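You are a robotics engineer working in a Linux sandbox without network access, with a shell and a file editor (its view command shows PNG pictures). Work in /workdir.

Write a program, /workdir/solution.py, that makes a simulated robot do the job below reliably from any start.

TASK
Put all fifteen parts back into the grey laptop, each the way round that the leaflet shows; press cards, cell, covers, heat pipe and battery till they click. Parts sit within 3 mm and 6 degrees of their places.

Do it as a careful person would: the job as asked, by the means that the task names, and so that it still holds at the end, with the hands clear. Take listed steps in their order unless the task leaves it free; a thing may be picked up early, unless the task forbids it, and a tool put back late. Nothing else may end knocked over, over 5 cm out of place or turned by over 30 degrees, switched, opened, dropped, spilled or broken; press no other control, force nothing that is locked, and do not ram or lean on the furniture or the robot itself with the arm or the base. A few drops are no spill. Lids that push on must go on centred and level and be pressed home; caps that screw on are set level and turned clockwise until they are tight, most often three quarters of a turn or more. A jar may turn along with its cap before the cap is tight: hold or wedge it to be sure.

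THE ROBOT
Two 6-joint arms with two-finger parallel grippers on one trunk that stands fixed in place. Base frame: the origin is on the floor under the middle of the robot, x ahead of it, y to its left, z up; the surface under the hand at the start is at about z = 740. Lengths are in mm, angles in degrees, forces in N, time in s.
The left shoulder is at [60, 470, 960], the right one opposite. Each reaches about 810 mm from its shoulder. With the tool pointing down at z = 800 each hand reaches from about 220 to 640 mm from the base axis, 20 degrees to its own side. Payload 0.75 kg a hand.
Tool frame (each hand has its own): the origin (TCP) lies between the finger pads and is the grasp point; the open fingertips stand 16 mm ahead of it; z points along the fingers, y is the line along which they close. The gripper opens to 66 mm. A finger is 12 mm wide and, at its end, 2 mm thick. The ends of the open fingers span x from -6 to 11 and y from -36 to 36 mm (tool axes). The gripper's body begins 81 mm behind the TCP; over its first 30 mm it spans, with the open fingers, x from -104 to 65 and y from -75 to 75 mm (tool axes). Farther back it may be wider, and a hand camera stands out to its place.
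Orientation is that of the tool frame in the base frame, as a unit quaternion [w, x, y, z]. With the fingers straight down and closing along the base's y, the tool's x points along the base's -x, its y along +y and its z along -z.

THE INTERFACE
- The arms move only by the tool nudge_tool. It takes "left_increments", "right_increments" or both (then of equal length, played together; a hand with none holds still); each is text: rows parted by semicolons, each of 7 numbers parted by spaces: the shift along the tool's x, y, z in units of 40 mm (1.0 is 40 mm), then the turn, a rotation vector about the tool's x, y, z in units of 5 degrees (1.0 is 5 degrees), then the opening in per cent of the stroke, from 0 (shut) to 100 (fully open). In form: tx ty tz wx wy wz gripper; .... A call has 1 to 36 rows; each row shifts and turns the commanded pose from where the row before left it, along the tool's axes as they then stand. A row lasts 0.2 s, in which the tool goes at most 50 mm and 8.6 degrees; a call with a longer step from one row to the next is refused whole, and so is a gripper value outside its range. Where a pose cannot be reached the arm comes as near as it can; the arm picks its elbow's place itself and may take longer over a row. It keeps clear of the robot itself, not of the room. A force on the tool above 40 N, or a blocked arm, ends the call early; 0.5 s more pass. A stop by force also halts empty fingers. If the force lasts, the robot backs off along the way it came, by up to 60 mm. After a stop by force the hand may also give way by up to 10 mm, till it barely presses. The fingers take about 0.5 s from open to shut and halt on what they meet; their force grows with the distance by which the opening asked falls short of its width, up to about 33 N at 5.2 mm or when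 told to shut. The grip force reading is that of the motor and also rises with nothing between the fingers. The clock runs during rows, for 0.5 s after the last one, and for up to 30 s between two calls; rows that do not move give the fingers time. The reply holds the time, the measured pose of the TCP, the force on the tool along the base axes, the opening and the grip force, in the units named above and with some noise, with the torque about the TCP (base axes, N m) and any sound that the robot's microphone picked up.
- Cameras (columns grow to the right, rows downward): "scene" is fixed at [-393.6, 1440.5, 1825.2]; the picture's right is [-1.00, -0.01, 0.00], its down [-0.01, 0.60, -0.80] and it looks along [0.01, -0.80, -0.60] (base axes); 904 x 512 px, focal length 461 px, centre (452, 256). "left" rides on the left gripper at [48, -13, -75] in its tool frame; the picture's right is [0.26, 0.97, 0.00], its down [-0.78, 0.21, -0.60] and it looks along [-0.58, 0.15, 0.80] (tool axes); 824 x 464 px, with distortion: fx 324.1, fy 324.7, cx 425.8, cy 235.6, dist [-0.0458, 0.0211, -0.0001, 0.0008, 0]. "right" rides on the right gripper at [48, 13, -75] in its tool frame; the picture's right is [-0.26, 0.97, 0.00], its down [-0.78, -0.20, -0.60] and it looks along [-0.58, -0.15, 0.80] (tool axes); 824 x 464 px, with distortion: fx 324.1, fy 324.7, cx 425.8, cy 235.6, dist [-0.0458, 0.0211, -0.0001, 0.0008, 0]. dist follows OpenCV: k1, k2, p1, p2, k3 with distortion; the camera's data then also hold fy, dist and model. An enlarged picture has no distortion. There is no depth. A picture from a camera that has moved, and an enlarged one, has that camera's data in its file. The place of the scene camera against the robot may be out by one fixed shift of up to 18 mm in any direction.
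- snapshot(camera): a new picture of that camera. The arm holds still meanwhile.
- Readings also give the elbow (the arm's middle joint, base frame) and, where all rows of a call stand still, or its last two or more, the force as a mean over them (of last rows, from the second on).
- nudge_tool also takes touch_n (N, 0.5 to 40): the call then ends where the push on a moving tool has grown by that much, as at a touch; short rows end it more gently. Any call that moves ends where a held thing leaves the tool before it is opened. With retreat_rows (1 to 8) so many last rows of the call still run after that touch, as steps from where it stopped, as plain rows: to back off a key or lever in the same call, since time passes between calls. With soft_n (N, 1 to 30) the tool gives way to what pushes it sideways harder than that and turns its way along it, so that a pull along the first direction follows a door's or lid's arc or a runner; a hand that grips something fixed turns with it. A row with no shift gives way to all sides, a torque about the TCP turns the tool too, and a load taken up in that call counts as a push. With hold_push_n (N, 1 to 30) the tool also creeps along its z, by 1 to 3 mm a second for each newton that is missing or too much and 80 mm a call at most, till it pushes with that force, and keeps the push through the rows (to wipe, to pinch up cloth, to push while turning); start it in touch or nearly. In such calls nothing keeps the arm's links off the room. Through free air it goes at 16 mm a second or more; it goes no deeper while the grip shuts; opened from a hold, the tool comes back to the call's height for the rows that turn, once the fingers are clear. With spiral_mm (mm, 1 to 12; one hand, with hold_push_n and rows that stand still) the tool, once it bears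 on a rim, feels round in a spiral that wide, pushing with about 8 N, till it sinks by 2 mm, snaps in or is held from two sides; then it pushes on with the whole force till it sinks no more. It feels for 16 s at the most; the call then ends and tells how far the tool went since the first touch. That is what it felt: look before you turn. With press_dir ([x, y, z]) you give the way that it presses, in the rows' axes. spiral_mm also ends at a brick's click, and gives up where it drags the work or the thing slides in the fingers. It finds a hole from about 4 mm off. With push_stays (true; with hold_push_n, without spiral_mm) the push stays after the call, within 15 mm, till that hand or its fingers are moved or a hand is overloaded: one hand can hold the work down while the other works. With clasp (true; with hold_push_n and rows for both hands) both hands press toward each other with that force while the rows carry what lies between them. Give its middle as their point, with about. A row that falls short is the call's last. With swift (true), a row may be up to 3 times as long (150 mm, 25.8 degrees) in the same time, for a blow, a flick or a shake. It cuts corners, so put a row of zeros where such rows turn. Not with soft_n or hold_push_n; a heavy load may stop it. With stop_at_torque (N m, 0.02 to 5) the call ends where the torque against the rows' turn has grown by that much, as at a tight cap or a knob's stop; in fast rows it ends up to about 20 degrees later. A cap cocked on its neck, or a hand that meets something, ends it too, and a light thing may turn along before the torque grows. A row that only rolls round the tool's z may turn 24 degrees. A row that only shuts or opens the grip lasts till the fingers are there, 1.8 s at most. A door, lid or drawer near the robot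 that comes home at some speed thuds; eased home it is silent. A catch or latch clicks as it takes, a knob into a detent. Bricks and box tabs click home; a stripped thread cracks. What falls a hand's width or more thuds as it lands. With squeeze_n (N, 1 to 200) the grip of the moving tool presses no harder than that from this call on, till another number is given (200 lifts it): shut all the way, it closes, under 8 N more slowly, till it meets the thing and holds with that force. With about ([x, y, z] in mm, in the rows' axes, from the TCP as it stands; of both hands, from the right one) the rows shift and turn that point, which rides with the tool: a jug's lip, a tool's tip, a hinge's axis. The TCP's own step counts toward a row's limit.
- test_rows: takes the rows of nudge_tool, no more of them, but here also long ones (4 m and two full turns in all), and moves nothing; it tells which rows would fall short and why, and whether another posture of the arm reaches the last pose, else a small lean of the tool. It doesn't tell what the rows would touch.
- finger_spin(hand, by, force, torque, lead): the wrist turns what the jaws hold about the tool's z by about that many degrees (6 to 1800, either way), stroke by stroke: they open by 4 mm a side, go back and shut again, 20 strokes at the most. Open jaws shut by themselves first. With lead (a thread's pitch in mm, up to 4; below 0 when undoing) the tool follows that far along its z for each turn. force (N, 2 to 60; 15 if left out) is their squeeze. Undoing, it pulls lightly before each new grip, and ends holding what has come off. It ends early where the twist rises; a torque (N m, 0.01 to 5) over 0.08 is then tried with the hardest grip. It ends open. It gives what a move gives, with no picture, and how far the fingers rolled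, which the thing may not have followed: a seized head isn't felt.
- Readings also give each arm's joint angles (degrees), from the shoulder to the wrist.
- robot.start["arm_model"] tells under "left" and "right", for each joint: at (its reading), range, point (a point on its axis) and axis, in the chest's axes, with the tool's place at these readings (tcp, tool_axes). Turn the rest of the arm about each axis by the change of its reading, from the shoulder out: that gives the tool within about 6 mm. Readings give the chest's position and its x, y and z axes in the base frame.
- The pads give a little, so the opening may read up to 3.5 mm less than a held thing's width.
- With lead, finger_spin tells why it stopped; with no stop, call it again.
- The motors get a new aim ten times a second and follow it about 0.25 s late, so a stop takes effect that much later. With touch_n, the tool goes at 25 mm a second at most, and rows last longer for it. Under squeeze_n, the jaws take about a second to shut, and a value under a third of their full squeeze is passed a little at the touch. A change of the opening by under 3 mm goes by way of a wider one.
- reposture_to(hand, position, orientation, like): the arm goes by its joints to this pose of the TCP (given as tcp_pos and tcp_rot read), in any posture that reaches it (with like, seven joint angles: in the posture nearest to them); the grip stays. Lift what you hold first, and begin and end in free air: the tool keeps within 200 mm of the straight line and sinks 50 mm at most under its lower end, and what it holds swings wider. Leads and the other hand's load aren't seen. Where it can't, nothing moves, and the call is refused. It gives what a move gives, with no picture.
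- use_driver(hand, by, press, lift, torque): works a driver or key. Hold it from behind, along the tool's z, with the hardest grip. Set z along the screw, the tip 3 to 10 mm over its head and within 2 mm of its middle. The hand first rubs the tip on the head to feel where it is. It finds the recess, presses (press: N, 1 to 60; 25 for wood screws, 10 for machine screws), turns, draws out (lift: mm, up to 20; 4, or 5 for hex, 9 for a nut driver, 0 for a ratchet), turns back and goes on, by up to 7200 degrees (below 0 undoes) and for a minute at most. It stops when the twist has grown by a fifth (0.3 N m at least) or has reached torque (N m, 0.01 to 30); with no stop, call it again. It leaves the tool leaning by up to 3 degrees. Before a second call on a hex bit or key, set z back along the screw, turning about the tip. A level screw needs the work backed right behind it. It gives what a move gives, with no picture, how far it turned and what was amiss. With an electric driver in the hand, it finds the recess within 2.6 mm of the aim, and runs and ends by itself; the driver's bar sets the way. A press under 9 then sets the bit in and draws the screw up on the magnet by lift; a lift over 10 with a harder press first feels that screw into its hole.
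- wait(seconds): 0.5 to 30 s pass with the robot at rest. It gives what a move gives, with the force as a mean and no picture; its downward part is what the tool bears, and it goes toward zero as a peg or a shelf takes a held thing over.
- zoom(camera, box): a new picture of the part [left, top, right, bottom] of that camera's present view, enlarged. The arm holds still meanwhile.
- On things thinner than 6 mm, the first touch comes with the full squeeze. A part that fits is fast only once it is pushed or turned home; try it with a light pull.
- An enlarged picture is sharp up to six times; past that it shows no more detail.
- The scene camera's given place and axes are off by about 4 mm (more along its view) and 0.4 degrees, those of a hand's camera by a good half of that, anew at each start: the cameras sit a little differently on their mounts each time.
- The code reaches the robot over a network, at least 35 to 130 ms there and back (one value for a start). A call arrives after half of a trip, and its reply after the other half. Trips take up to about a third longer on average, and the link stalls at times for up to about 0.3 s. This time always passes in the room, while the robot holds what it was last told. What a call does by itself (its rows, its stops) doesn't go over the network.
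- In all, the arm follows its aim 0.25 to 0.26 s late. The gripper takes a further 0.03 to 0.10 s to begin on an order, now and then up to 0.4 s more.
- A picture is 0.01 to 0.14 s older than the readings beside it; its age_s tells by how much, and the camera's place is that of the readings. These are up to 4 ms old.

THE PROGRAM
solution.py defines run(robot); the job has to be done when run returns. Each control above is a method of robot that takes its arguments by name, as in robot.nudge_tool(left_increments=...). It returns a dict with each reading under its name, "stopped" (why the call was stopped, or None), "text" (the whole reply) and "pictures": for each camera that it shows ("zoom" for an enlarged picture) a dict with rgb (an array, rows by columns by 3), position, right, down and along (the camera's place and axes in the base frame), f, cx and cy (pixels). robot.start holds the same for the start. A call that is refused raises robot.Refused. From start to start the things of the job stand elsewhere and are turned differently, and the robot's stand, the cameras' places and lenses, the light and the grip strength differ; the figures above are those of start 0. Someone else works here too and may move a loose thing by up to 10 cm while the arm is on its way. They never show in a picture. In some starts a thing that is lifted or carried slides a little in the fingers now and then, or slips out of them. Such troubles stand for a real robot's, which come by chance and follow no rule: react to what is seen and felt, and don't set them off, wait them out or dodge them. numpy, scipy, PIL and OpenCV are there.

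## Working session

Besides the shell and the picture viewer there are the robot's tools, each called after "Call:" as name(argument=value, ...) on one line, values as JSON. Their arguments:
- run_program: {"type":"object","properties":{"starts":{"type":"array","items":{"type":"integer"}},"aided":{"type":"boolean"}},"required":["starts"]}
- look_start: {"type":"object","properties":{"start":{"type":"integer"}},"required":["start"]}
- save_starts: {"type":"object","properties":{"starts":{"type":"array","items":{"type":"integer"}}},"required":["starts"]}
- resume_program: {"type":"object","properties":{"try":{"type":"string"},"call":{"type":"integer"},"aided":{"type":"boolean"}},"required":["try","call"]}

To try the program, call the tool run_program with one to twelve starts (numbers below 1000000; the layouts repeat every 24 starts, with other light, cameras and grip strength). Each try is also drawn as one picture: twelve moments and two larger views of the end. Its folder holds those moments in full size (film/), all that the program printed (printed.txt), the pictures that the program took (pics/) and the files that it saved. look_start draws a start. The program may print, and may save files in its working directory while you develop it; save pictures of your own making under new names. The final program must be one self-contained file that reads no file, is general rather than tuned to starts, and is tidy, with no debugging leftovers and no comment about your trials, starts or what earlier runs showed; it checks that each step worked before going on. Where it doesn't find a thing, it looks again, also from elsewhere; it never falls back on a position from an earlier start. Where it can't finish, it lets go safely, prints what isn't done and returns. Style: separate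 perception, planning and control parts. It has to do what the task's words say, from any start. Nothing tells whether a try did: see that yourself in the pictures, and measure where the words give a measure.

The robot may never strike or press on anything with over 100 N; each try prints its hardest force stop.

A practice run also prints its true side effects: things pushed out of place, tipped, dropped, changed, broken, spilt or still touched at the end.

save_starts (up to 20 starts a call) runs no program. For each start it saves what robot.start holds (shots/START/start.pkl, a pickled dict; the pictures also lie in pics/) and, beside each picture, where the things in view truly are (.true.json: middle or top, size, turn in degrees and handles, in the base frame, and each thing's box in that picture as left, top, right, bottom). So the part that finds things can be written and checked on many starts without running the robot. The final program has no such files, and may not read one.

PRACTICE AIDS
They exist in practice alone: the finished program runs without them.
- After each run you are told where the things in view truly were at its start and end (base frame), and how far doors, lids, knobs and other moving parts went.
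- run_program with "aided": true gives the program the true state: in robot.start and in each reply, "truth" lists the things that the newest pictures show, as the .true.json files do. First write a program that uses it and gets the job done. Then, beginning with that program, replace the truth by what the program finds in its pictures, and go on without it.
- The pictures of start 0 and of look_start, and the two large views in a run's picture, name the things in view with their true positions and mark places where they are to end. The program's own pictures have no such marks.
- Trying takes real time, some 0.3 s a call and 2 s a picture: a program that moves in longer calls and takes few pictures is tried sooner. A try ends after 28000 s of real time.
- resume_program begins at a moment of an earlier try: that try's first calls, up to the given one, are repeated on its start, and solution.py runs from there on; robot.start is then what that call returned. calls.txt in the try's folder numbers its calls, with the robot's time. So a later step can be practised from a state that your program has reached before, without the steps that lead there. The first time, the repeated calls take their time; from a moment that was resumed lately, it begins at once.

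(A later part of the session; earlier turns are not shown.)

View /tmp/a.png

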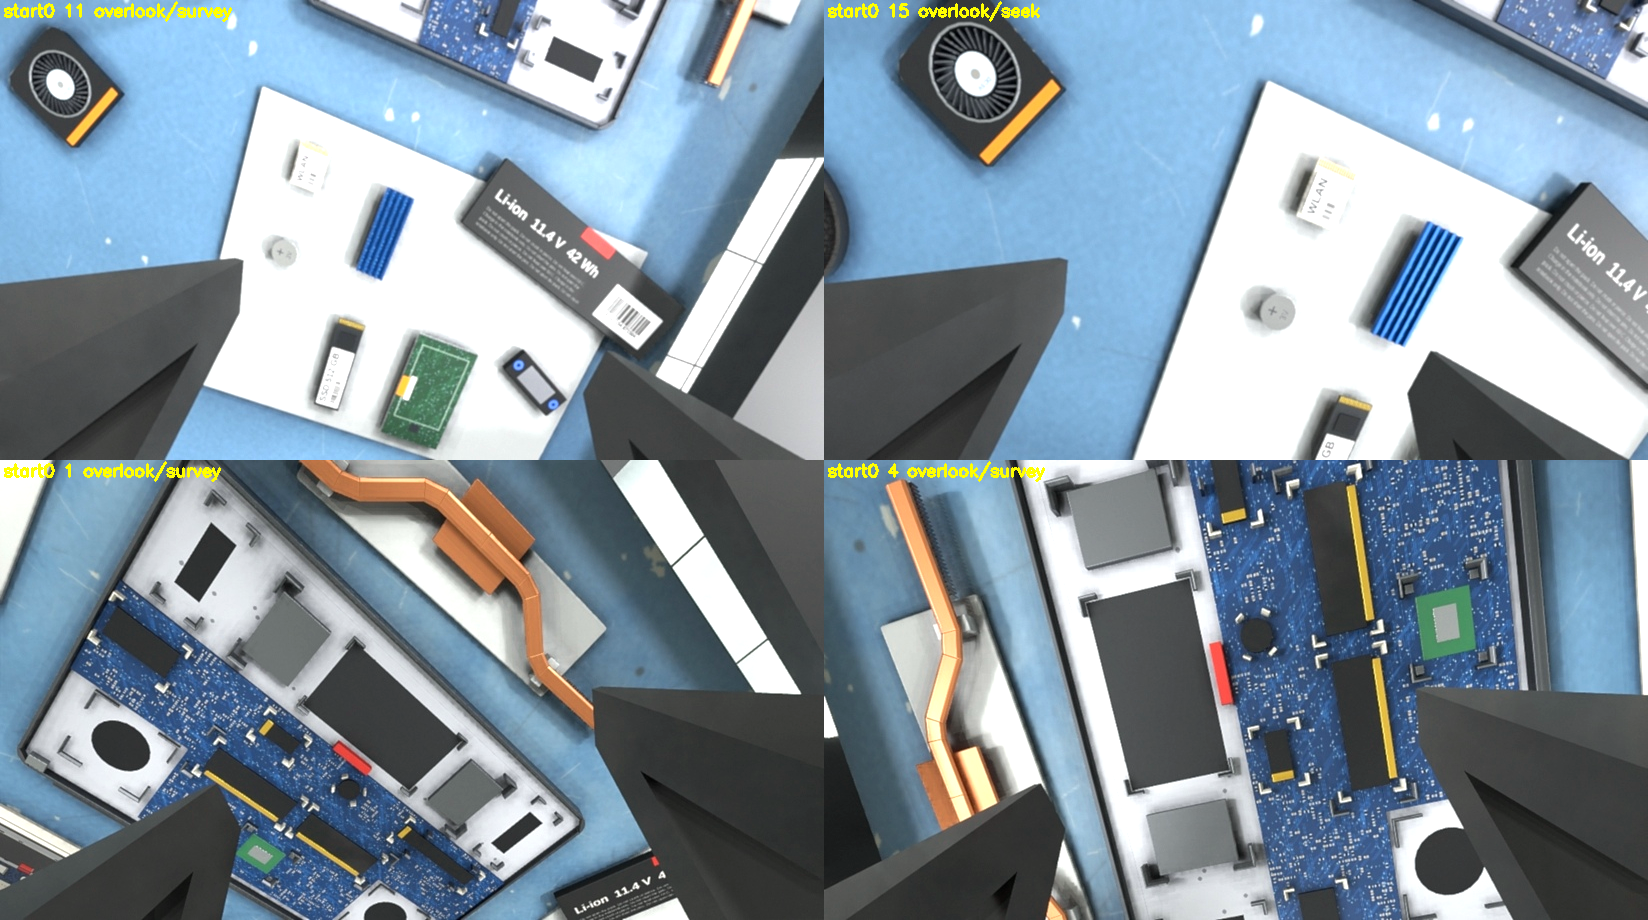

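```bash
cd /workdir && wc -l src/*.py && cat src/00_head.py src/10_models.py
```

```text
   72 src/00_head.py
  178 src/10_models.py
   49 src/20_kin.py
  257 src/30_vision.py
   64 src/35_calib.py
  159 src/40_scene.py
  126 src/50_plan.py
  167 src/55_grasp.py
  129 src/60_control.py
  341 src/70_job.py
 1542 total
"""Refit the fifteen parts of an opened laptop with a two-armed robot.

Layout: geometry, models, perception, planning, control, the job.
Lengths are in mm and angles in degrees. A pose is a 4x4 matrix; a_b maps frame b into frame a.
"""
import functools
import itertools
import math
from dataclasses import dataclass

import cv2
import numpy as np
import scipy.fft
from scipy.optimize import least_squares
from scipy.spatial.transform import Rotation
from scipy.stats import qmc


class Trouble(Exception):
    """A step did not work out."""


# ---------------------------------------------------------------- geometry

def pose(position=(0, 0, 0), rotation=None):
    matrix = np.eye(4)
    matrix[:3, 3] = position
    if rotation is not None:
        matrix[:3, :3] = rotation
    return matrix


def shift(x=0.0, y=0.0, z=0.0):
    return pose((x, y, z))


def turn(x=0.0, y=0.0, z=0.0):
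    """The pose that turns by the rotation vector (x, y, z)."""
    return pose(rotation=Rotation.from_rotvec([x, y, z], degrees=True).as_matrix())


def inv(a):
    return pose(-a[:3, :3].T @ a[:3, 3], a[:3, :3].T)


def apply(a, points):
    return np.asarray(points, float) @ a[:3, :3].T + a[:3, 3]


def rotvec(a):
    return Rotation.from_matrix(a[:3, :3]).as_rotvec(degrees=True)


def yaw_of(a):
    return np.degrees(np.arctan2(a[1, 0] - a[0, 1], a[0, 0] + a[1, 1]))


def tilt_of(a):
    return np.degrees(np.arccos(np.clip(a[2, 2], -1, 1)))


def levelled(a):
    return shift(*a[:3, 3]) @ turn(z=yaw_of(a))


def wrap(angle, period=360.0):
    return (angle + period / 2) % period - period / 2


def norm(vector):
    return float(np.linalg.norm(vector))


# ---------------------------------------------------------------- models

BLACK, GREY, PALE, WHITE = (44, 44, 46), (120, 122, 125), (178, 178, 174), (215, 215, 218)
GOLD, ORANGE, RED, COPPER = (205, 165, 60), (225, 140, 35), (190, 50, 48), (190, 115, 68)
GREEN, DARK_GREEN, BLUE, NAVY = (35, 110, 60), (45, 85, 52), (25, 75, 150), (48, 78, 130)


@dataclass
class Prism:
    """An upright piece of one colour with a convex, anticlockwise outline."""
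    outline: np.ndarray
    low: float
    high: float
    colour: tuple
    border: str = 'edge'    # or 'line' for a thin pale line round it, or None if it is not to be traced

    def corners(self):
        return np.vstack([np.c_[self.outline, np.full(len(self.outline), z)] for z in (self.high, self.low)])

    def moved(self, by):
        outline = apply(levelled(by), np.c_[self.outline, np.zeros(len(self.outline))])[:, :2]
        return Prism(outline, self.low + by[2, 3], self.high + by[2, 3], self.colour, self.border)


def block(x0, x1, y0, y1, low, high, colour, border='edge'):
    (x0, x1), (y0, y1) = sorted((x0, x1)), sorted((y0, y1))
    return Prism(np.array([[x0, y0], [x1, y0], [x1, y1], [x0, y1]], float), low, high, colour, border)


def disc(x, y, radius, low, high, colour, border='edge'):
    angles = np.linspace(0, 2 * np.pi, int(8 + 2 * radius), endpoint=False)
    return Prism(np.c_[x + radius * np.cos(angles), y + radius * np.sin(angles)], low, high, colour, border)


def strip(line, width, low, high, colour):
    """The prisms of a band that follows a line of points."""
    line = np.array(line, float)
    steps = np.diff(line, axis=0)
    normals = steps[:, ::-1] * [-1, 1] / np.linalg.norm(steps, axis=1, keepdims=True)
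    before, after = np.vstack([normals[:1], normals]), np.vstack([normals, normals[-1:]])
    out = width / 2 * (before + after) / (1 + (before * after).sum(1, keepdims=True))
    return [Prism(np.array([line[k] - out[k], line[k + 1] - out[k + 1], line[k + 1] + out[k + 1], line[k] + out[k]]),
                  low, high, colour) for k in range(len(steps))]


@dataclass
class Hold:
    """Two opposite sides by which a part can be gripped."""
    width: float
    span: float             # how far from their middle
    height: float           # of the fingertips over the part's foot
    heading: float = 0.0    # the direction in which the sides run
    middle: tuple = (0.0, 0.0)
    cost: float = 0.0


@dataclass(eq=False)
class Model:
    """A thing's shape in its own frame: x to the right and y away as it lies in the laptop, z up from its foot."""
    name: str
    size: tuple
    prisms: list
    holds: tuple = ()
    period: float = 360.0    # the turn after which it looks the same; 0 if it is round

    @property
    def radius(self):
        return math.hypot(*self.size[:2]) / 2


TOUCHPAD = Model('touchpad', (96, 54, 4), [
    block(-48, 48, -27, 27, 0, 2.4, DARK_GREEN), block(-28.6, 28.6, -21.5, 21.5, 2.4, 2.41, DARK_GREEN, 'line'),
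    block(-11.2, 11.2, 14.8, 20, 2.4, 3.8, WHITE), block(-9.05, 9.05, 20, 27, 2.4, 3.7, ORANGE),
    block(-38.8, -30.45, -4.15, 4.15, 2.4, 3.2, BLACK)], [Hold(54, 28, -0.8)])
SPEAKER = Model('speaker', (24, 62, 10), [
    block(-11.8, 11.8, -31, 31, 0, 9.6, BLACK), block(-8.05, 8.05, -17.2, 17.2, 9.6, 10.6, GREY),
    *[disc(0, y, 4.25, 9.6, 10.7, (60, 100, 190)) for y in (-25.3, 25.3)]],
    [Hold(24, 12, 4, 90), Hold(62, 0, 4, cost=4)], 180)
FAN = Model('fan', (54, 54, 9), [
    Prism(np.array([[-20, -27], [20, -27], [25, -25], [27, -20], [27, 27], [-27, 27], [-27, -20], [-25, -25]], float),
          0, 8.8, BLACK),
    block(-25.15, 25.15, 21.5, 26.6, 8.8, 9, ORANGE), disc(0, -2.05, 19.45, 9, 9.1, BLACK, 'line'),
    disc(0, -2.05, 9, 9.1, 9.2, (170, 182, 190))], [Hold(54, 0, 4), Hold(54, 0, 4, 90)])
MEMORY = Model('memory module', (70, 30, 4), [
    block(-35, 35, -15, 15, 0, 2.4, GREEN), block(-34.3, 34.3, 11.2, 15, 2.4, 2.5, GOLD),
    block(-31.2, -21.15, -11, 7.1, 2.4, 3.6, BLACK), block(-18.1, -8.05, -11, 7.1, 2.4, 3.6, BLACK),
    block(-4, 32.25, -11.05, 7, 3.8, 3.9, WHITE)], [Hold(30, 20, -1)])
PORT_BOARD = Model('port board', (44, 30, 8), [
    block(-22, 22, -15, 15, 0, 2.4, RED), block(-16.65, -7.65, -4.5, 4.5, 2.4, 3.4, BLACK),
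    *[block(6.5, 21.4, s * 1.05, s * 13.95, 2.4, 8.1, (150, 150, 148)) for s in (-1, 1)]],
    [Hold(30, 6, -1), Hold(44, 0, -1, 90)])
WIRELESS = Model('wireless card', (30, 22, 4), [
    block(-15, 15, -11, 11, 0, 2.4, (190, 186, 172)), block(-12.25, 8.3, -9.3, 9.3, 2.4, 4.2, WHITE),
    block(11.15, 15, -10.1, 10.1, 2.4, 2.5, GOLD)], [Hold(22, 0, -1), Hold(30, 0, -1, 90)])
CELL = Model('clock cell', (20, 20, 3.2), [disc(0, 0, 10, 0, 3.2, (140, 141, 142))], [Hold(20, 0, -1)], 0)
DRIVE = Model('drive card', (80, 22, 4), [
    block(-40, 40, -11, 11, 0, 2.4, BLACK), block(-37.05, 15.2, -9.6, 9.6, 3.9, 4, WHITE),
    block(36.5, 40, -10.3, 10.3, 2.4, 2.5, GOLD)], [Hold(22, 10, -1, middle=(-4, 0))])
SHIELD = Model('shield', (160, 40, 8), [
    block(-80, 80, -20, 20, 0, 8, PALE),
    *[disc(6.4 * k, y, 0.9, 8, 8.01, BLACK) for k in range(-11, 12) for y in (-10, 0, 10)]], [Hold(40, 50, 3)], 180)
SPREADER = Model('heat spreader', (66, 22, 5), [
    block(-33, 33, -11, 11, 0, 5, (10, 35, 80)),
    *[block(-33, 33, y - 1, y + 1, 5, 5.01, BLUE) for y in (-10, -5, 0, 5, 10)]], [Hold(22, 10, 0)], 180)
PIPE_LINE = [(30.2, 0), (40.2, 3), (66.7, 24), (77.7, 27.6), (146, 27.6)]
HEAT_PIPE = Model('heat pipe', (293, 52, 10), [
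    block(-22, 22, -18, 18, 0, 3, COPPER),
    *strip([(-x, y) for x, y in PIPE_LINE[::-1]] + PIPE_LINE, 9.7, 4.6, 8.2, COPPER)], [Hold(36, 6, -0.8), Hold(10, 26, 4, cost=1)])
BATTERY = Model('battery', (196, 56, 9), [
    block(-98.4, 98.4, -28, 28, 0, 8.8, BLACK), block(-15.15, 15.15, 18.7, 27.8, 8.8, 9.3, RED),
    block(35.55, 89.65, -21.7, 9.25, 8.8, 8.9, PALE)], [Hold(56, 0, 3)])

FLOOR, PAD = -2.3, 1.95
LAPTOP = Model('laptop', (340, 241, 20), [
    block(-165, 165, -112, 112, FLOOR, FLOOR, (190, 190, 200), None),
    block(-167.1, 167.1, -32.7, 34.5, FLOOR, 0, NAVY), block(-86.6, 86.6, 30, 109.3, FLOOR, 0, NAVY),
    block(-48, 48, -97, -43, FLOOR, FLOOR + 0.1, (62, 62, 64)), block(-15, 15, -39.7, -33.7, FLOOR, 3.6, RED),
    block(-15, 15, 64, 90, 0, 0.5, (55, 135, 85)), block(-8.1, 8.1, 71.3, 82.6, 0.5, 1.1, (160, 162, 168)),
    block(-143, -66.6, -21.65, -9.7, 0, PAD, BLACK), block(-71.1, -66.75, -21.4, -9.9, PAD, PAD + 0.1, GOLD),
    block(33.3, 59.4, -21.65, -9.7, 0, PAD, BLACK), block(54.8, 59.1, -21.4, -9.9, PAD, PAD + 0.1, GOLD),
    disc(-14.1, -15.6, 8.15, 0, PAD, BLACK), block(122, 162, -19.6, 0.5, 0, PAD, BLACK),
    *[prism for s in (-1, 1) for prism in (
        disc(s * 121, 64.85, 18.9, FLOOR, FLOOR + 0.1, BLACK),
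        block(s * 129, s * 145, -92, -52, FLOOR, FLOOR + 0.1, BLACK),
        block(s * 62.4, s * 96.9, -92.2, -45.9, FLOOR, 2.4, GREY),
        block(s * 6.35, s * 72.3, 18.65, 38.7, 0, PAD, BLACK),
        block(s * 9.1, s * 69.5, 38.7, 42.7, PAD, PAD + 0.1, GOLD))]])

LAPTOP_RIM = [block(-170, 170, s * 112, s * 120, FLOOR, 11, GREY) for s in (-1, 1)] + [
    block(s * 165, s * 170, -120, 120, FLOOR, 11, GREY) for s in (-1, 1)]
# The room to leave for the pen cup and the calendar that stand behind the laptop.
NEIGHBOURS = [block(-440, -315, 300, 420, 0, 150, GREY), block(325, 480, 262, 420, 0, 160, GREY)]


@dataclass(eq=False)
class Bay:
    """A part's place in the laptop."""
    model: Model
    seat: np.ndarray        # the pose of the part there, in the laptop's frame
    guides: list            # the posts that stand round it
    presses: tuple = ()     # where on the part to press it home


def corner_guides(x, y, half_x, half_y, length, top):
    return [block(x + a * (half_x - length), x + a * (half_x + 3), y + b * (half_y - length), y + b * (half_y + 3),
                  FLOOR, top, GREY) for a in (-1, 1) for b in (-1, 1)]


def cornered_bay(model, x, y, z, length, top, presses=()):
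    return Bay(model, shift(x, y, z), corner_guides(x, y, model.size[0] / 2, model.size[1] / 2, length, top), presses)


MIDDLE = ((0, 0),)
BAYS = [    # in the leaflet's order
    cornered_bay(SPEAKER, -137, -72.4, FLOOR, 6, 1.6), cornered_bay(SPEAKER, 137, -72.4, FLOOR, 6, 1.6),
    cornered_bay(TOUCHPAD, 0, -70, FLOOR, 6, 1.6),
    cornered_bay(FAN, -121, 66.7, FLOOR, 13.5, 1.6), cornered_bay(FAN, 121, 66.7, FLOOR, 13.5, 1.6),
    cornered_bay(MEMORY, -39.3, 28.7, PAD, 4, 4.3, MIDDLE), cornered_bay(MEMORY, 39.3, 28.7, PAD, 4, 4.3, MIDDLE),
    cornered_bay(PORT_BOARD, 142, -9.6, PAD, 3.5, 4.3, MIDDLE),
    cornered_bay(WIRELESS, 46.35, -15.7, PAD, 3.5, 4.3, MIDDLE),
    Bay(CELL, shift(-14.1, -15.6, PAD), corner_guides(-14.1, -15.6, 8.5, 6, 1, 4.3), MIDDLE),
    cornered_bay(DRIVE, -104.7, -15.7, PAD, 3.5, 4.3, MIDDLE),
    cornered_bay(SHIELD, 0, 28.7, 0, 6, 4, MIDDLE),
    Bay(SPREADER, shift(-109.3, -15.7, PAD + 4), corner_guides(-109, -15.7, 25, 12, 2, 8.5), MIDDLE),
    Bay(HEAT_PIPE, shift(0, 77, PAD), corner_guides(0, 77, 22, 18, 6, 4.5), MIDDLE),
    cornered_bay(BATTERY, 0, -70, 2.6, 9, 6.3, MIDDLE)]

STROKE = 66.0
# One finger as two convex pieces, in the tool's frame with the gripper shut.
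FINGER_BLADE = np.array([[9.1, 0, 15.1], [9.1, 1.55, 15.3], [-0.9, 0, 15.1], [-0.9, 1.4, 15.3], [20.9, 4.9, -40.7],
                         [20.6, 23, -38.7], [-29.8, 7.4, -75], [-29, 24, -75], [20, 24, -75], [20, 8, -75]])
FINGER_ROOT = np.array([[x, y, z] for y in (6, 22.5) for x, z in
                        ((21, -41), (26.6, -45), (32.6, -51), (35, -59), (32.6, -67), (27.6, -77), (8, -77))])


def finger_pieces(gap, pieces=(FINGER_BLADE, FINGER_ROOT)):
    return [(piece + [0, gap / 2, 0]) * [1, side, 1] for piece in pieces for side in (-1, 1)]
```

```bash
cd /workdir && cat src/20_kin.py src/30_vision.py
```

```text
# ---------------------------------------------------------------- kinematics

UPPER_ARM, UPPER_ARM_BEND, FOREARM, HAND = 305.94, 11.31, 300.0, 199.8
SHOULDER = {'left': np.array([60.0, 470.0, 960.0]), 'right': np.array([60.0, -470.0, 960.0])}
SENSE = {'left': -1.0, 'right': 1.0}
LOWEST_JOINTS = np.array([-120.0, -80.0, 24.0, -140.0, 14.0, -174.0])
HIGHEST_JOINTS = np.array([120.0, 67.0, 170.0, 140.0, 120.0, 174.0])


def about_y(angle):
    c, s = math.cos(math.radians(angle)), math.sin(math.radians(angle))
    return np.array([[c, 0, s], [0, 1, 0], [-s, 0, c]])


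def about_z(angle):
    c, s = math.cos(math.radians(angle)), math.sin(math.radians(angle))
    return np.array([[c, -s, 0], [s, c, 0], [0, 0, 1]])


def forward(side, q):
    """The tool's pose at the joint angles q."""
    sense = SENSE[side]
    waist = about_z(sense * q[0])
    upper, fore = waist @ about_y(q[1] + UPPER_ARM_BEND), waist @ about_y(q[1] + q[2])
    tool = fore @ about_z(sense * q[3]) @ about_y(q[4]) @ about_z(sense * q[5])
    return pose(SHOULDER[side] + UPPER_ARM * upper[:, 2] + FOREARM * fore[:, 2] + HAND * tool[:, 2], tool)


def inverse(side, tool):
    """The joint angles (elbow up, wrist bent down) for a pose of the tool, or None beyond reach."""
    sense = SENSE[side]
    x, y, z = tool[:3, 3] - HAND * tool[:3, 2] - SHOULDER[side]
    cosine = (x * x + y * y + z * z - UPPER_ARM ** 2 - FOREARM ** 2) / (2 * UPPER_ARM * FOREARM)
    if abs(cosine) > 1:
        return None
    bend = math.acos(cosine)
    waist = math.degrees(math.atan2(y, x))
    upper = math.atan2(math.hypot(x, y), z) - math.atan2(FOREARM * math.sin(bend), UPPER_ARM + FOREARM * cosine)
    wrist = (about_z(waist) @ about_y(math.degrees(upper + bend))).T @ tool[:3, :3]
    return np.array([sense * waist, math.degrees(upper) - UPPER_ARM_BEND, math.degrees(bend) + UPPER_ARM_BEND,
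                     sense * math.degrees(math.atan2(wrist[1, 2], wrist[0, 2])),
                     math.degrees(math.acos(min(wrist[2, 2], 1.0))),
                     sense * math.degrees(math.atan2(wrist[2, 1], -wrist[2, 0]))])


def facing(heading, pitch):
    """A downward tool with its camera toward heading, leaning so that the camera rises with pitch."""
    return pose(rotation=about_z(heading) @ np.diag([1.0, -1.0, -1.0]) @ about_y(pitch))

# ---------------------------------------------------------------- perception: pictures and edges

FAINT = 7.0    # the step in brightness from which an edge counts
# Where a fit starts from, as shares of its reach.
SCATTERED = np.vstack([np.zeros(6), 2 * qmc.Halton(6, seed=0).random(47) - 1]) * [1, 1, 0.5, 0.4, 0.4, 0.6]


def camera_pose(picture):
    axes = np.array([picture['right'], picture['down'], picture['along']]).T
    return pose(picture['position'], Rotation.from_matrix(axes).as_matrix())


def lens_matrix(picture):
    f = picture['f']
    return np.array([[f, 0, picture['cx'] - 0.5], [0, picture.get('fy', f), picture['cy'] - 0.5], [0, 0, 1]])


def project(lens, camera_thing, points):
    rays = apply(camera_thing, points) @ lens.T
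    return rays[..., :2] / np.maximum(rays[..., 2:], 2.0)


def sample(image, pixels, mode=cv2.INTER_LINEAR, beyond=0):
    return cv2.remap(image, np.ascontiguousarray(pixels, np.float32), None, mode, borderValue=beyond)


def paint(image, pixels, value):
    cv2.fillConvexPoly(image, cv2.convexHull((np.clip(pixels, -8000, 8000) * 16).astype(np.int32)), value, shift=4)


class View:
    """An undistorted picture from a hand's camera, with the state of the arm that took it."""

    def __init__(self, picture, arm, joints, gap):
        self.image, self.lens = np.asarray(picture['rgb'], np.float32), lens_matrix(picture)
        self.arm, self.joints, self.gap = arm, joints, gap
        self.locate()

    def locate(self):
        """Work out the camera's pose and what the fingers hide from the arm's present calibration."""
        self.tool = forward(self.arm.side, self.joints + self.arm.offsets)
        self.camera = self.tool @ self.arm.mount
        hidden = np.zeros(self.image.shape[:2], np.uint8)
        for piece in finger_pieces(self.gap):
            paint(hidden, project(self.lens, inv(self.arm.mount), piece), 1)
        self.hidden = cv2.dilate(hidden, np.ones((7, 7)))

    def pixels(self, world_thing, points):
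        return project(self.lens, inv(self.camera) @ world_thing, points)

    def labels(self, prisms, world_thing, covers=()):
        """Per pixel, the number of the prism seen there: -1 for none, -2 where something is in the way."""
        labels = np.full(self.hidden.shape, -1, np.int16)
        for k in np.argsort([prism.high for prism in prisms], kind='stable'):
            paint(labels, self.pixels(world_thing, prisms[k].corners()), int(k))
        for model, world_cover in covers:
            for prism in model.prisms:
                paint(labels, self.pixels(world_cover, prism.corners()), -2)
        labels[self.hidden > 0] = -2
        return labels


@dataclass
class Edges:
    """Points on the edges that a thing should show in a picture."""
    points: np.ndarray
    pixels: np.ndarray
    normals: np.ndarray
    contrasts: np.ndarray   # expected colour step from outside to inside; zero where it is unknown
    insides: np.ndarray     # the colour that the picture shows inside
    lines: np.ndarray       # whether it is a thin line rather than a step
    lengths: np.ndarray


def expected_edges(view, prisms, world_thing, covers=()):
    labels = view.labels(prisms, world_thing, covers)
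    eye = (inv(world_thing) @ view.camera)[:3, 3]
    spacing = 3 * abs(eye[2]) / view.lens[0, 0]
    colours = np.array([prism.colour for prism in prisms], float)
    rows = []
    for k, prism in enumerate(prisms):
        if prism.border is None:
            continue
        sides = np.roll(prism.outline, -1, 0) - prism.outline
        lengths = np.linalg.norm(sides, axis=1)
        counts = np.maximum(1, lengths // spacing).astype(int)
        side = np.repeat(np.arange(len(sides)), counts)
        share = (np.arange(len(side)) - (np.cumsum(counts) - counts)[side] + 0.5) / counts[side]
        start, along = prism.outline[side], sides[side] / lengths[side, None]
        flank = ((eye[:2] - start) * along[:, ::-1] * [1, -1]).sum(1) > 0
        height = np.where(flank & (colours[k].mean() < 135), prism.low, prism.high)
        rows.append(np.c_[start + share[:, None] * sides[side], height, along, np.zeros(len(side)),
                          np.full(len(side), k), (lengths / counts)[side], flank & (height > prism.low + 0.5)])
    rows = np.vstack(rows)
    points, owner, rim = rows[:, :3], rows[:, 6].astype(int), rows[:, 8] > 0
    pixels = view.pixels(world_thing, points)
    along = view.pixels(world_thing, points + 0.1 * rows[:, 3:6]) - pixels
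    normals = along[:, ::-1] * [-1, 1] / np.linalg.norm(along, axis=1, keepdims=True).clip(1e-9)
    inner, outer, far = sample(labels, pixels[:, None] + np.array([-1.5, 2, 5])[:, None] * normals[:, None],
                               cv2.INTER_NEAREST, -2).T
    lines = np.array([prism.border == 'line' for prism in prisms])[owner]
    beside = np.where((rim & (outer == owner))[:, None], 0.6 * colours[owner], colours[outer.clip(0)])
    contrasts = np.where(lines[:, None], 100, np.where((outer >= 0)[:, None], colours[owner] - beside, 0))
    shown = (inner == owner) & (outer != -2) & (far != -2) & ((outer == -1) | (np.abs(contrasts).max(1) > 12))
    for k in np.unique(owner[shown & (outer == -1)]):
        seen = view.image[::3, ::3][labels[::3, ::3] == k]
        colours[k] = np.median(seen, axis=0) if len(seen) else colours[k]
    return Edges(*(values[shown] for values in (points, pixels, normals, contrasts, colours[owner], lines, rows[:, 7])))


def likeness(colours, others):
    """From 1 for equal colours down to 0; a change of hue counts for more than light and shade."""
    ratios = np.log((colours + 25) / (others + 25))
    shade = ratios.mean(-1, keepdims=True)
    return 1 / (1 + (shade[..., 0] / 0.5) ** 2 + ((ratios - shade) ** 2).sum(-1) / 0.14 ** 2) ** 2


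def measure_edges(image, edges, reach):
    """The likeliest places of each edge within reach: how many pixels farther out, and how likely (0 to 1)."""
    steps = np.arange(-math.ceil(reach) - 3, math.ceil(reach) + 3.1, 0.5)
    line = edges.pixels[:, None] + steps[None, :, None] * edges.normals[:, None]
    aside = (edges.normals[:, ::-1] * [1, -1])[:, None]
    profile = sum(sample(image, line + s * aside) for s in (-1.5, -0.5, 0.5, 1.5)) / 4
    deep, inner, centre, outer, beyond = (profile[:, 5 + k:len(steps) - 5 + k] for k in (-5, -2, 0, 2, 5))
    slopes = np.where(edges.lines[:, None, None], centre - np.maximum(deep, beyond), inner - outer)
    sizes = np.linalg.norm(edges.contrasts, axis=1, keepdims=True)
    strength = np.where(sizes > 0, np.einsum('nsc,nc->ns', slopes, edges.contrasts / sizes.clip(1e-6)),
                        np.linalg.norm(slopes, axis=2))
    before, middle, after = strength[:, :-2], strength[:, 1:-1], strength[:, 2:]
    peaks = (middle * ((middle >= before) & (middle > after))).clip(0)
    peaks *= np.where(sizes > 0, 1, likeness(deep[:, 1:-1], edges.insides[:, None]))
    row, best = np.arange(len(peaks))[:, None], np.argsort(-peaks)[:, :4]
    a, b, c, peaks = before[row, best], middle[row, best], after[row, best], peaks[row, best]
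    offsets = steps[best + 6] + 0.25 * np.clip((a - c) / np.minimum(a - 2 * b + c, -1e-6), -1, 1)
    return offsets, np.clip(peaks / FAINT - 0.5, 0, 1) * np.sqrt(peaks / peaks[:, :1].clip(1e-6))


def align(image, lens, camera_thing, edges, reach, camera_guess, spread, starts=1):
    """The pose that best puts the edges on those in the image, held to the guess by its spread (mm, degrees).

    Also returns the share of the edges that the image bears out.
    """
    rays = apply(camera_thing, edges.points)
    slant = (edges.normals * (lens[:2, 2] - edges.pixels)).sum(1)
    pull = np.c_[edges.normals * lens[0, 0], slant] / rays[:, 2:] @ camera_thing[:3, :3]
    jacobian = np.c_[pull, np.radians(np.cross(edges.points, pull))]
    scale = lens[0, 0] / rays[:, 2]
    offsets, weights = measure_edges(image, edges, max(3.0, reach * np.median(scale)))
    back = inv(camera_thing) @ camera_guess
    home = np.r_[back[:3, 3], rotvec(back)]
    steps = SCATTERED[:starts] * np.minimum(2.5 * spread, 0.85 * reach / np.sqrt(((jacobian / scale[:, None]) ** 2).max(0)))
    for width in np.r_[np.geomspace(max(reach / 4, 0.4), 0.4, 5), 0.4]:
        tolerance = np.maximum(width * scale, 1.0)
        misses = offsets - (steps @ jacobian.T)[..., None]
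        shares = weights / (1 + np.square(np.square(misses / tolerance[:, None])))
        choice = shares.argmax(2)[..., None]
        share, target = (np.take_along_axis(values, choice, 2)[..., 0] for values in (shares, offsets[None]))
        weighted = jacobian.T * (share * edges.lengths / 8 / (tolerance / 2.5) ** 2)[:, None]
        steps = np.linalg.solve(weighted @ jacobian + np.diag(spread ** -2),
                                weighted @ target[..., None] + (home / spread ** 2)[:, None])[..., 0]
    supports = share @ edges.lengths / edges.lengths.sum()
    best = np.argmax(supports - 0.004 * (((steps - home) / spread) ** 2).sum(1))
    return camera_thing @ shift(*steps[best, :3]) @ turn(*steps[best, 3:]), supports[best]


@dataclass
class Sighting:
    pose: np.ndarray
    support: float = 0.0    # the share of the expected edges that the picture shows
    length: float = 0.0     # the length of the expected edges


def fit(view, prisms, guess, spread, reach, covers=()):
    """Refine a thing's pose by its edges, which lie within reach (mm) of where the guess puts them."""
    camera_thing = camera_guess = inv(view.camera) @ guess
    for within, starts in ((reach, len(SCATTERED)), (max(reach / 2, 1.5), 12), (1.5, 1)):
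        edges = expected_edges(view, prisms, view.camera @ camera_thing, covers)
        if len(edges.points) < 12:
            return Sighting(guess)
        camera_thing, support = align(view.image, view.lens, camera_thing, edges, within, camera_guess,
                                      np.array(spread, float), starts)
    return Sighting(view.camera @ camera_thing, support, edges.lengths.sum())


def colour_error(view, prisms, world_thing):
    """How far the colours seen on a thing are from its model's, whatever the exposure (0 is a match)."""
    labels = view.labels(prisms, world_thing)
    ratios, weights = [], []
    for colour in {prism.colour for prism in prisms if np.ptp(prism.outline, axis=0).max() > 3}:
        seen = view.image[np.isin(labels, [k for k, prism in enumerate(prisms) if prism.colour == colour])]
        if len(seen) > 5:
            ratios.append(np.log((np.median(seen, axis=0) + 25) / (np.array(colour) + 25)))
            weights.append(len(seen) ** 0.5)
    if not ratios:
        return 1.0
    gain = np.clip(np.average(np.mean(ratios, axis=1), weights=weights), -0.35, 0.35)
    return float(np.sqrt(np.average(((np.array(ratios) - gain) ** 2).mean(1), weights=weights)))


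# ---------------------------------------------------------------- perception: search

def edge_directions(image, blur, floor):
    """Per pixel, the edge's direction at twice its angle, as a complex number no longer than 1."""
    logs = np.log(image + 25)
    slopes = cv2.Sobel(logs, cv2.CV_32F, 1, 0, scale=1 / 8) + 1j * cv2.Sobel(logs, cv2.CV_32F, 0, 1, scale=1 / 8)
    doubled = (slopes ** 2).sum(2)
    sums = cv2.GaussianBlur(np.dstack([doubled.real, doubled.imag, (np.abs(slopes) ** 2).sum(2)]), (0, 0), blur)
    return (sums[..., 0] + 1j * sums[..., 1]) / (sums[..., 2] + floor ** 2)


@functools.cache
def outline_of(model):
    """Points on a model's edges as seen from above, with their doubled directions, both as complex numbers."""
    cell = max(0.4, model.radius / 150)
    half = int(model.radius * 1.1 / cell) + 5
    image = np.full((2 * half + 1, 2 * half + 1, 3), 0 if model.prisms[0].colour[0] > 100 else 255, np.float32)
    for prism in sorted(model.prisms, key=lambda prism: prism.high):
        if np.ptp(prism.outline, axis=0).max() > 3:
            paint(image, prism.outline / cell + half, prism.colour)
    directions = edge_directions(image, 0.7, 0.03)
    rows, columns = np.nonzero(np.abs(directions) > 0.7)
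    return ((columns - half) + 1j * (rows - half)) * cell, directions[rows, columns] / len(rows)


def candidates(view, model, plane, extent, swing, count):
    """Likely poses of a model that lies on a plane, within extent of its origin and swing of its turn."""
    cell = float(np.clip(max(model.radius / 30, max(extent) / 250), 0.9, 3.0))
    halves = [int((size + model.radius) / cell) + 3 for size in extent]
    fine = 2 if cell < 2 else 3
    xs, ys = [(np.arange(2 * half * fine) - (fine - 1) / 2) * cell / fine - half * cell for half in halves]
    top = max(prism.high for prism in model.prisms) - 1
    pixels = view.pixels(plane, np.dstack([*np.meshgrid(xs, ys), np.full((len(ys), len(xs)), top)]))
    shown = cv2.erode(sample(1 - view.hidden, pixels, cv2.INTER_NEAREST), np.ones((2 * fine + 1, 2 * fine + 1)))
    field = (edge_directions(sample(view.image, pixels), 0.8 * fine, 0.035 / fine) * shown)[::fine, ::fine]
    shape = [scipy.fft.next_fast_len(n) for n in field.shape]
    spectrum = scipy.fft.fft2(field.astype(np.complex64), shape)
    points, directions = outline_of(model)
    step, margin = np.degrees(2.2 * cell / model.radius), int(model.radius / cell)
    swing = min(swing, model.period / 2)
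    peaks = []
    for angle in np.linspace(-swing, swing, 1 + 2 * math.ceil(swing / step)):
        spin = np.exp(1j * np.radians(angle))
        template, turned = np.zeros(shape, np.complex64), points * spin / cell
        np.add.at(template, (np.round(turned.imag).astype(int), np.round(turned.real).astype(int)), directions * spin ** 2)
        scores = scipy.fft.ifft2(spectrum * scipy.fft.fft2(template).conj()).real
        scores = scores[margin:field.shape[0] - margin, margin:field.shape[1] - margin]
        for _ in range(3):
            row, column = np.unravel_index(scores.argmax(), scores.shape)
            peaks.append((scores[row, column], xs[(column + margin) * fine], ys[(row + margin) * fine], angle))
            scores[max(row - 8, 0):row + 9, max(column - 8, 0):column + 9] = -1
    chosen = []
    for score, x, y, angle in sorted(peaks, reverse=True):
        if len(chosen) < count and score > 0.1 and not any(
                math.hypot(x - a, y - b) < 6 * cell and abs(wrap(angle - c, model.period or 1)) < 20 for a, b, c in chosen):
            chosen.append((x, y, angle))
    return [plane @ shift(x, y) @ turn(z=angle) for x, y, angle in chosen]
```

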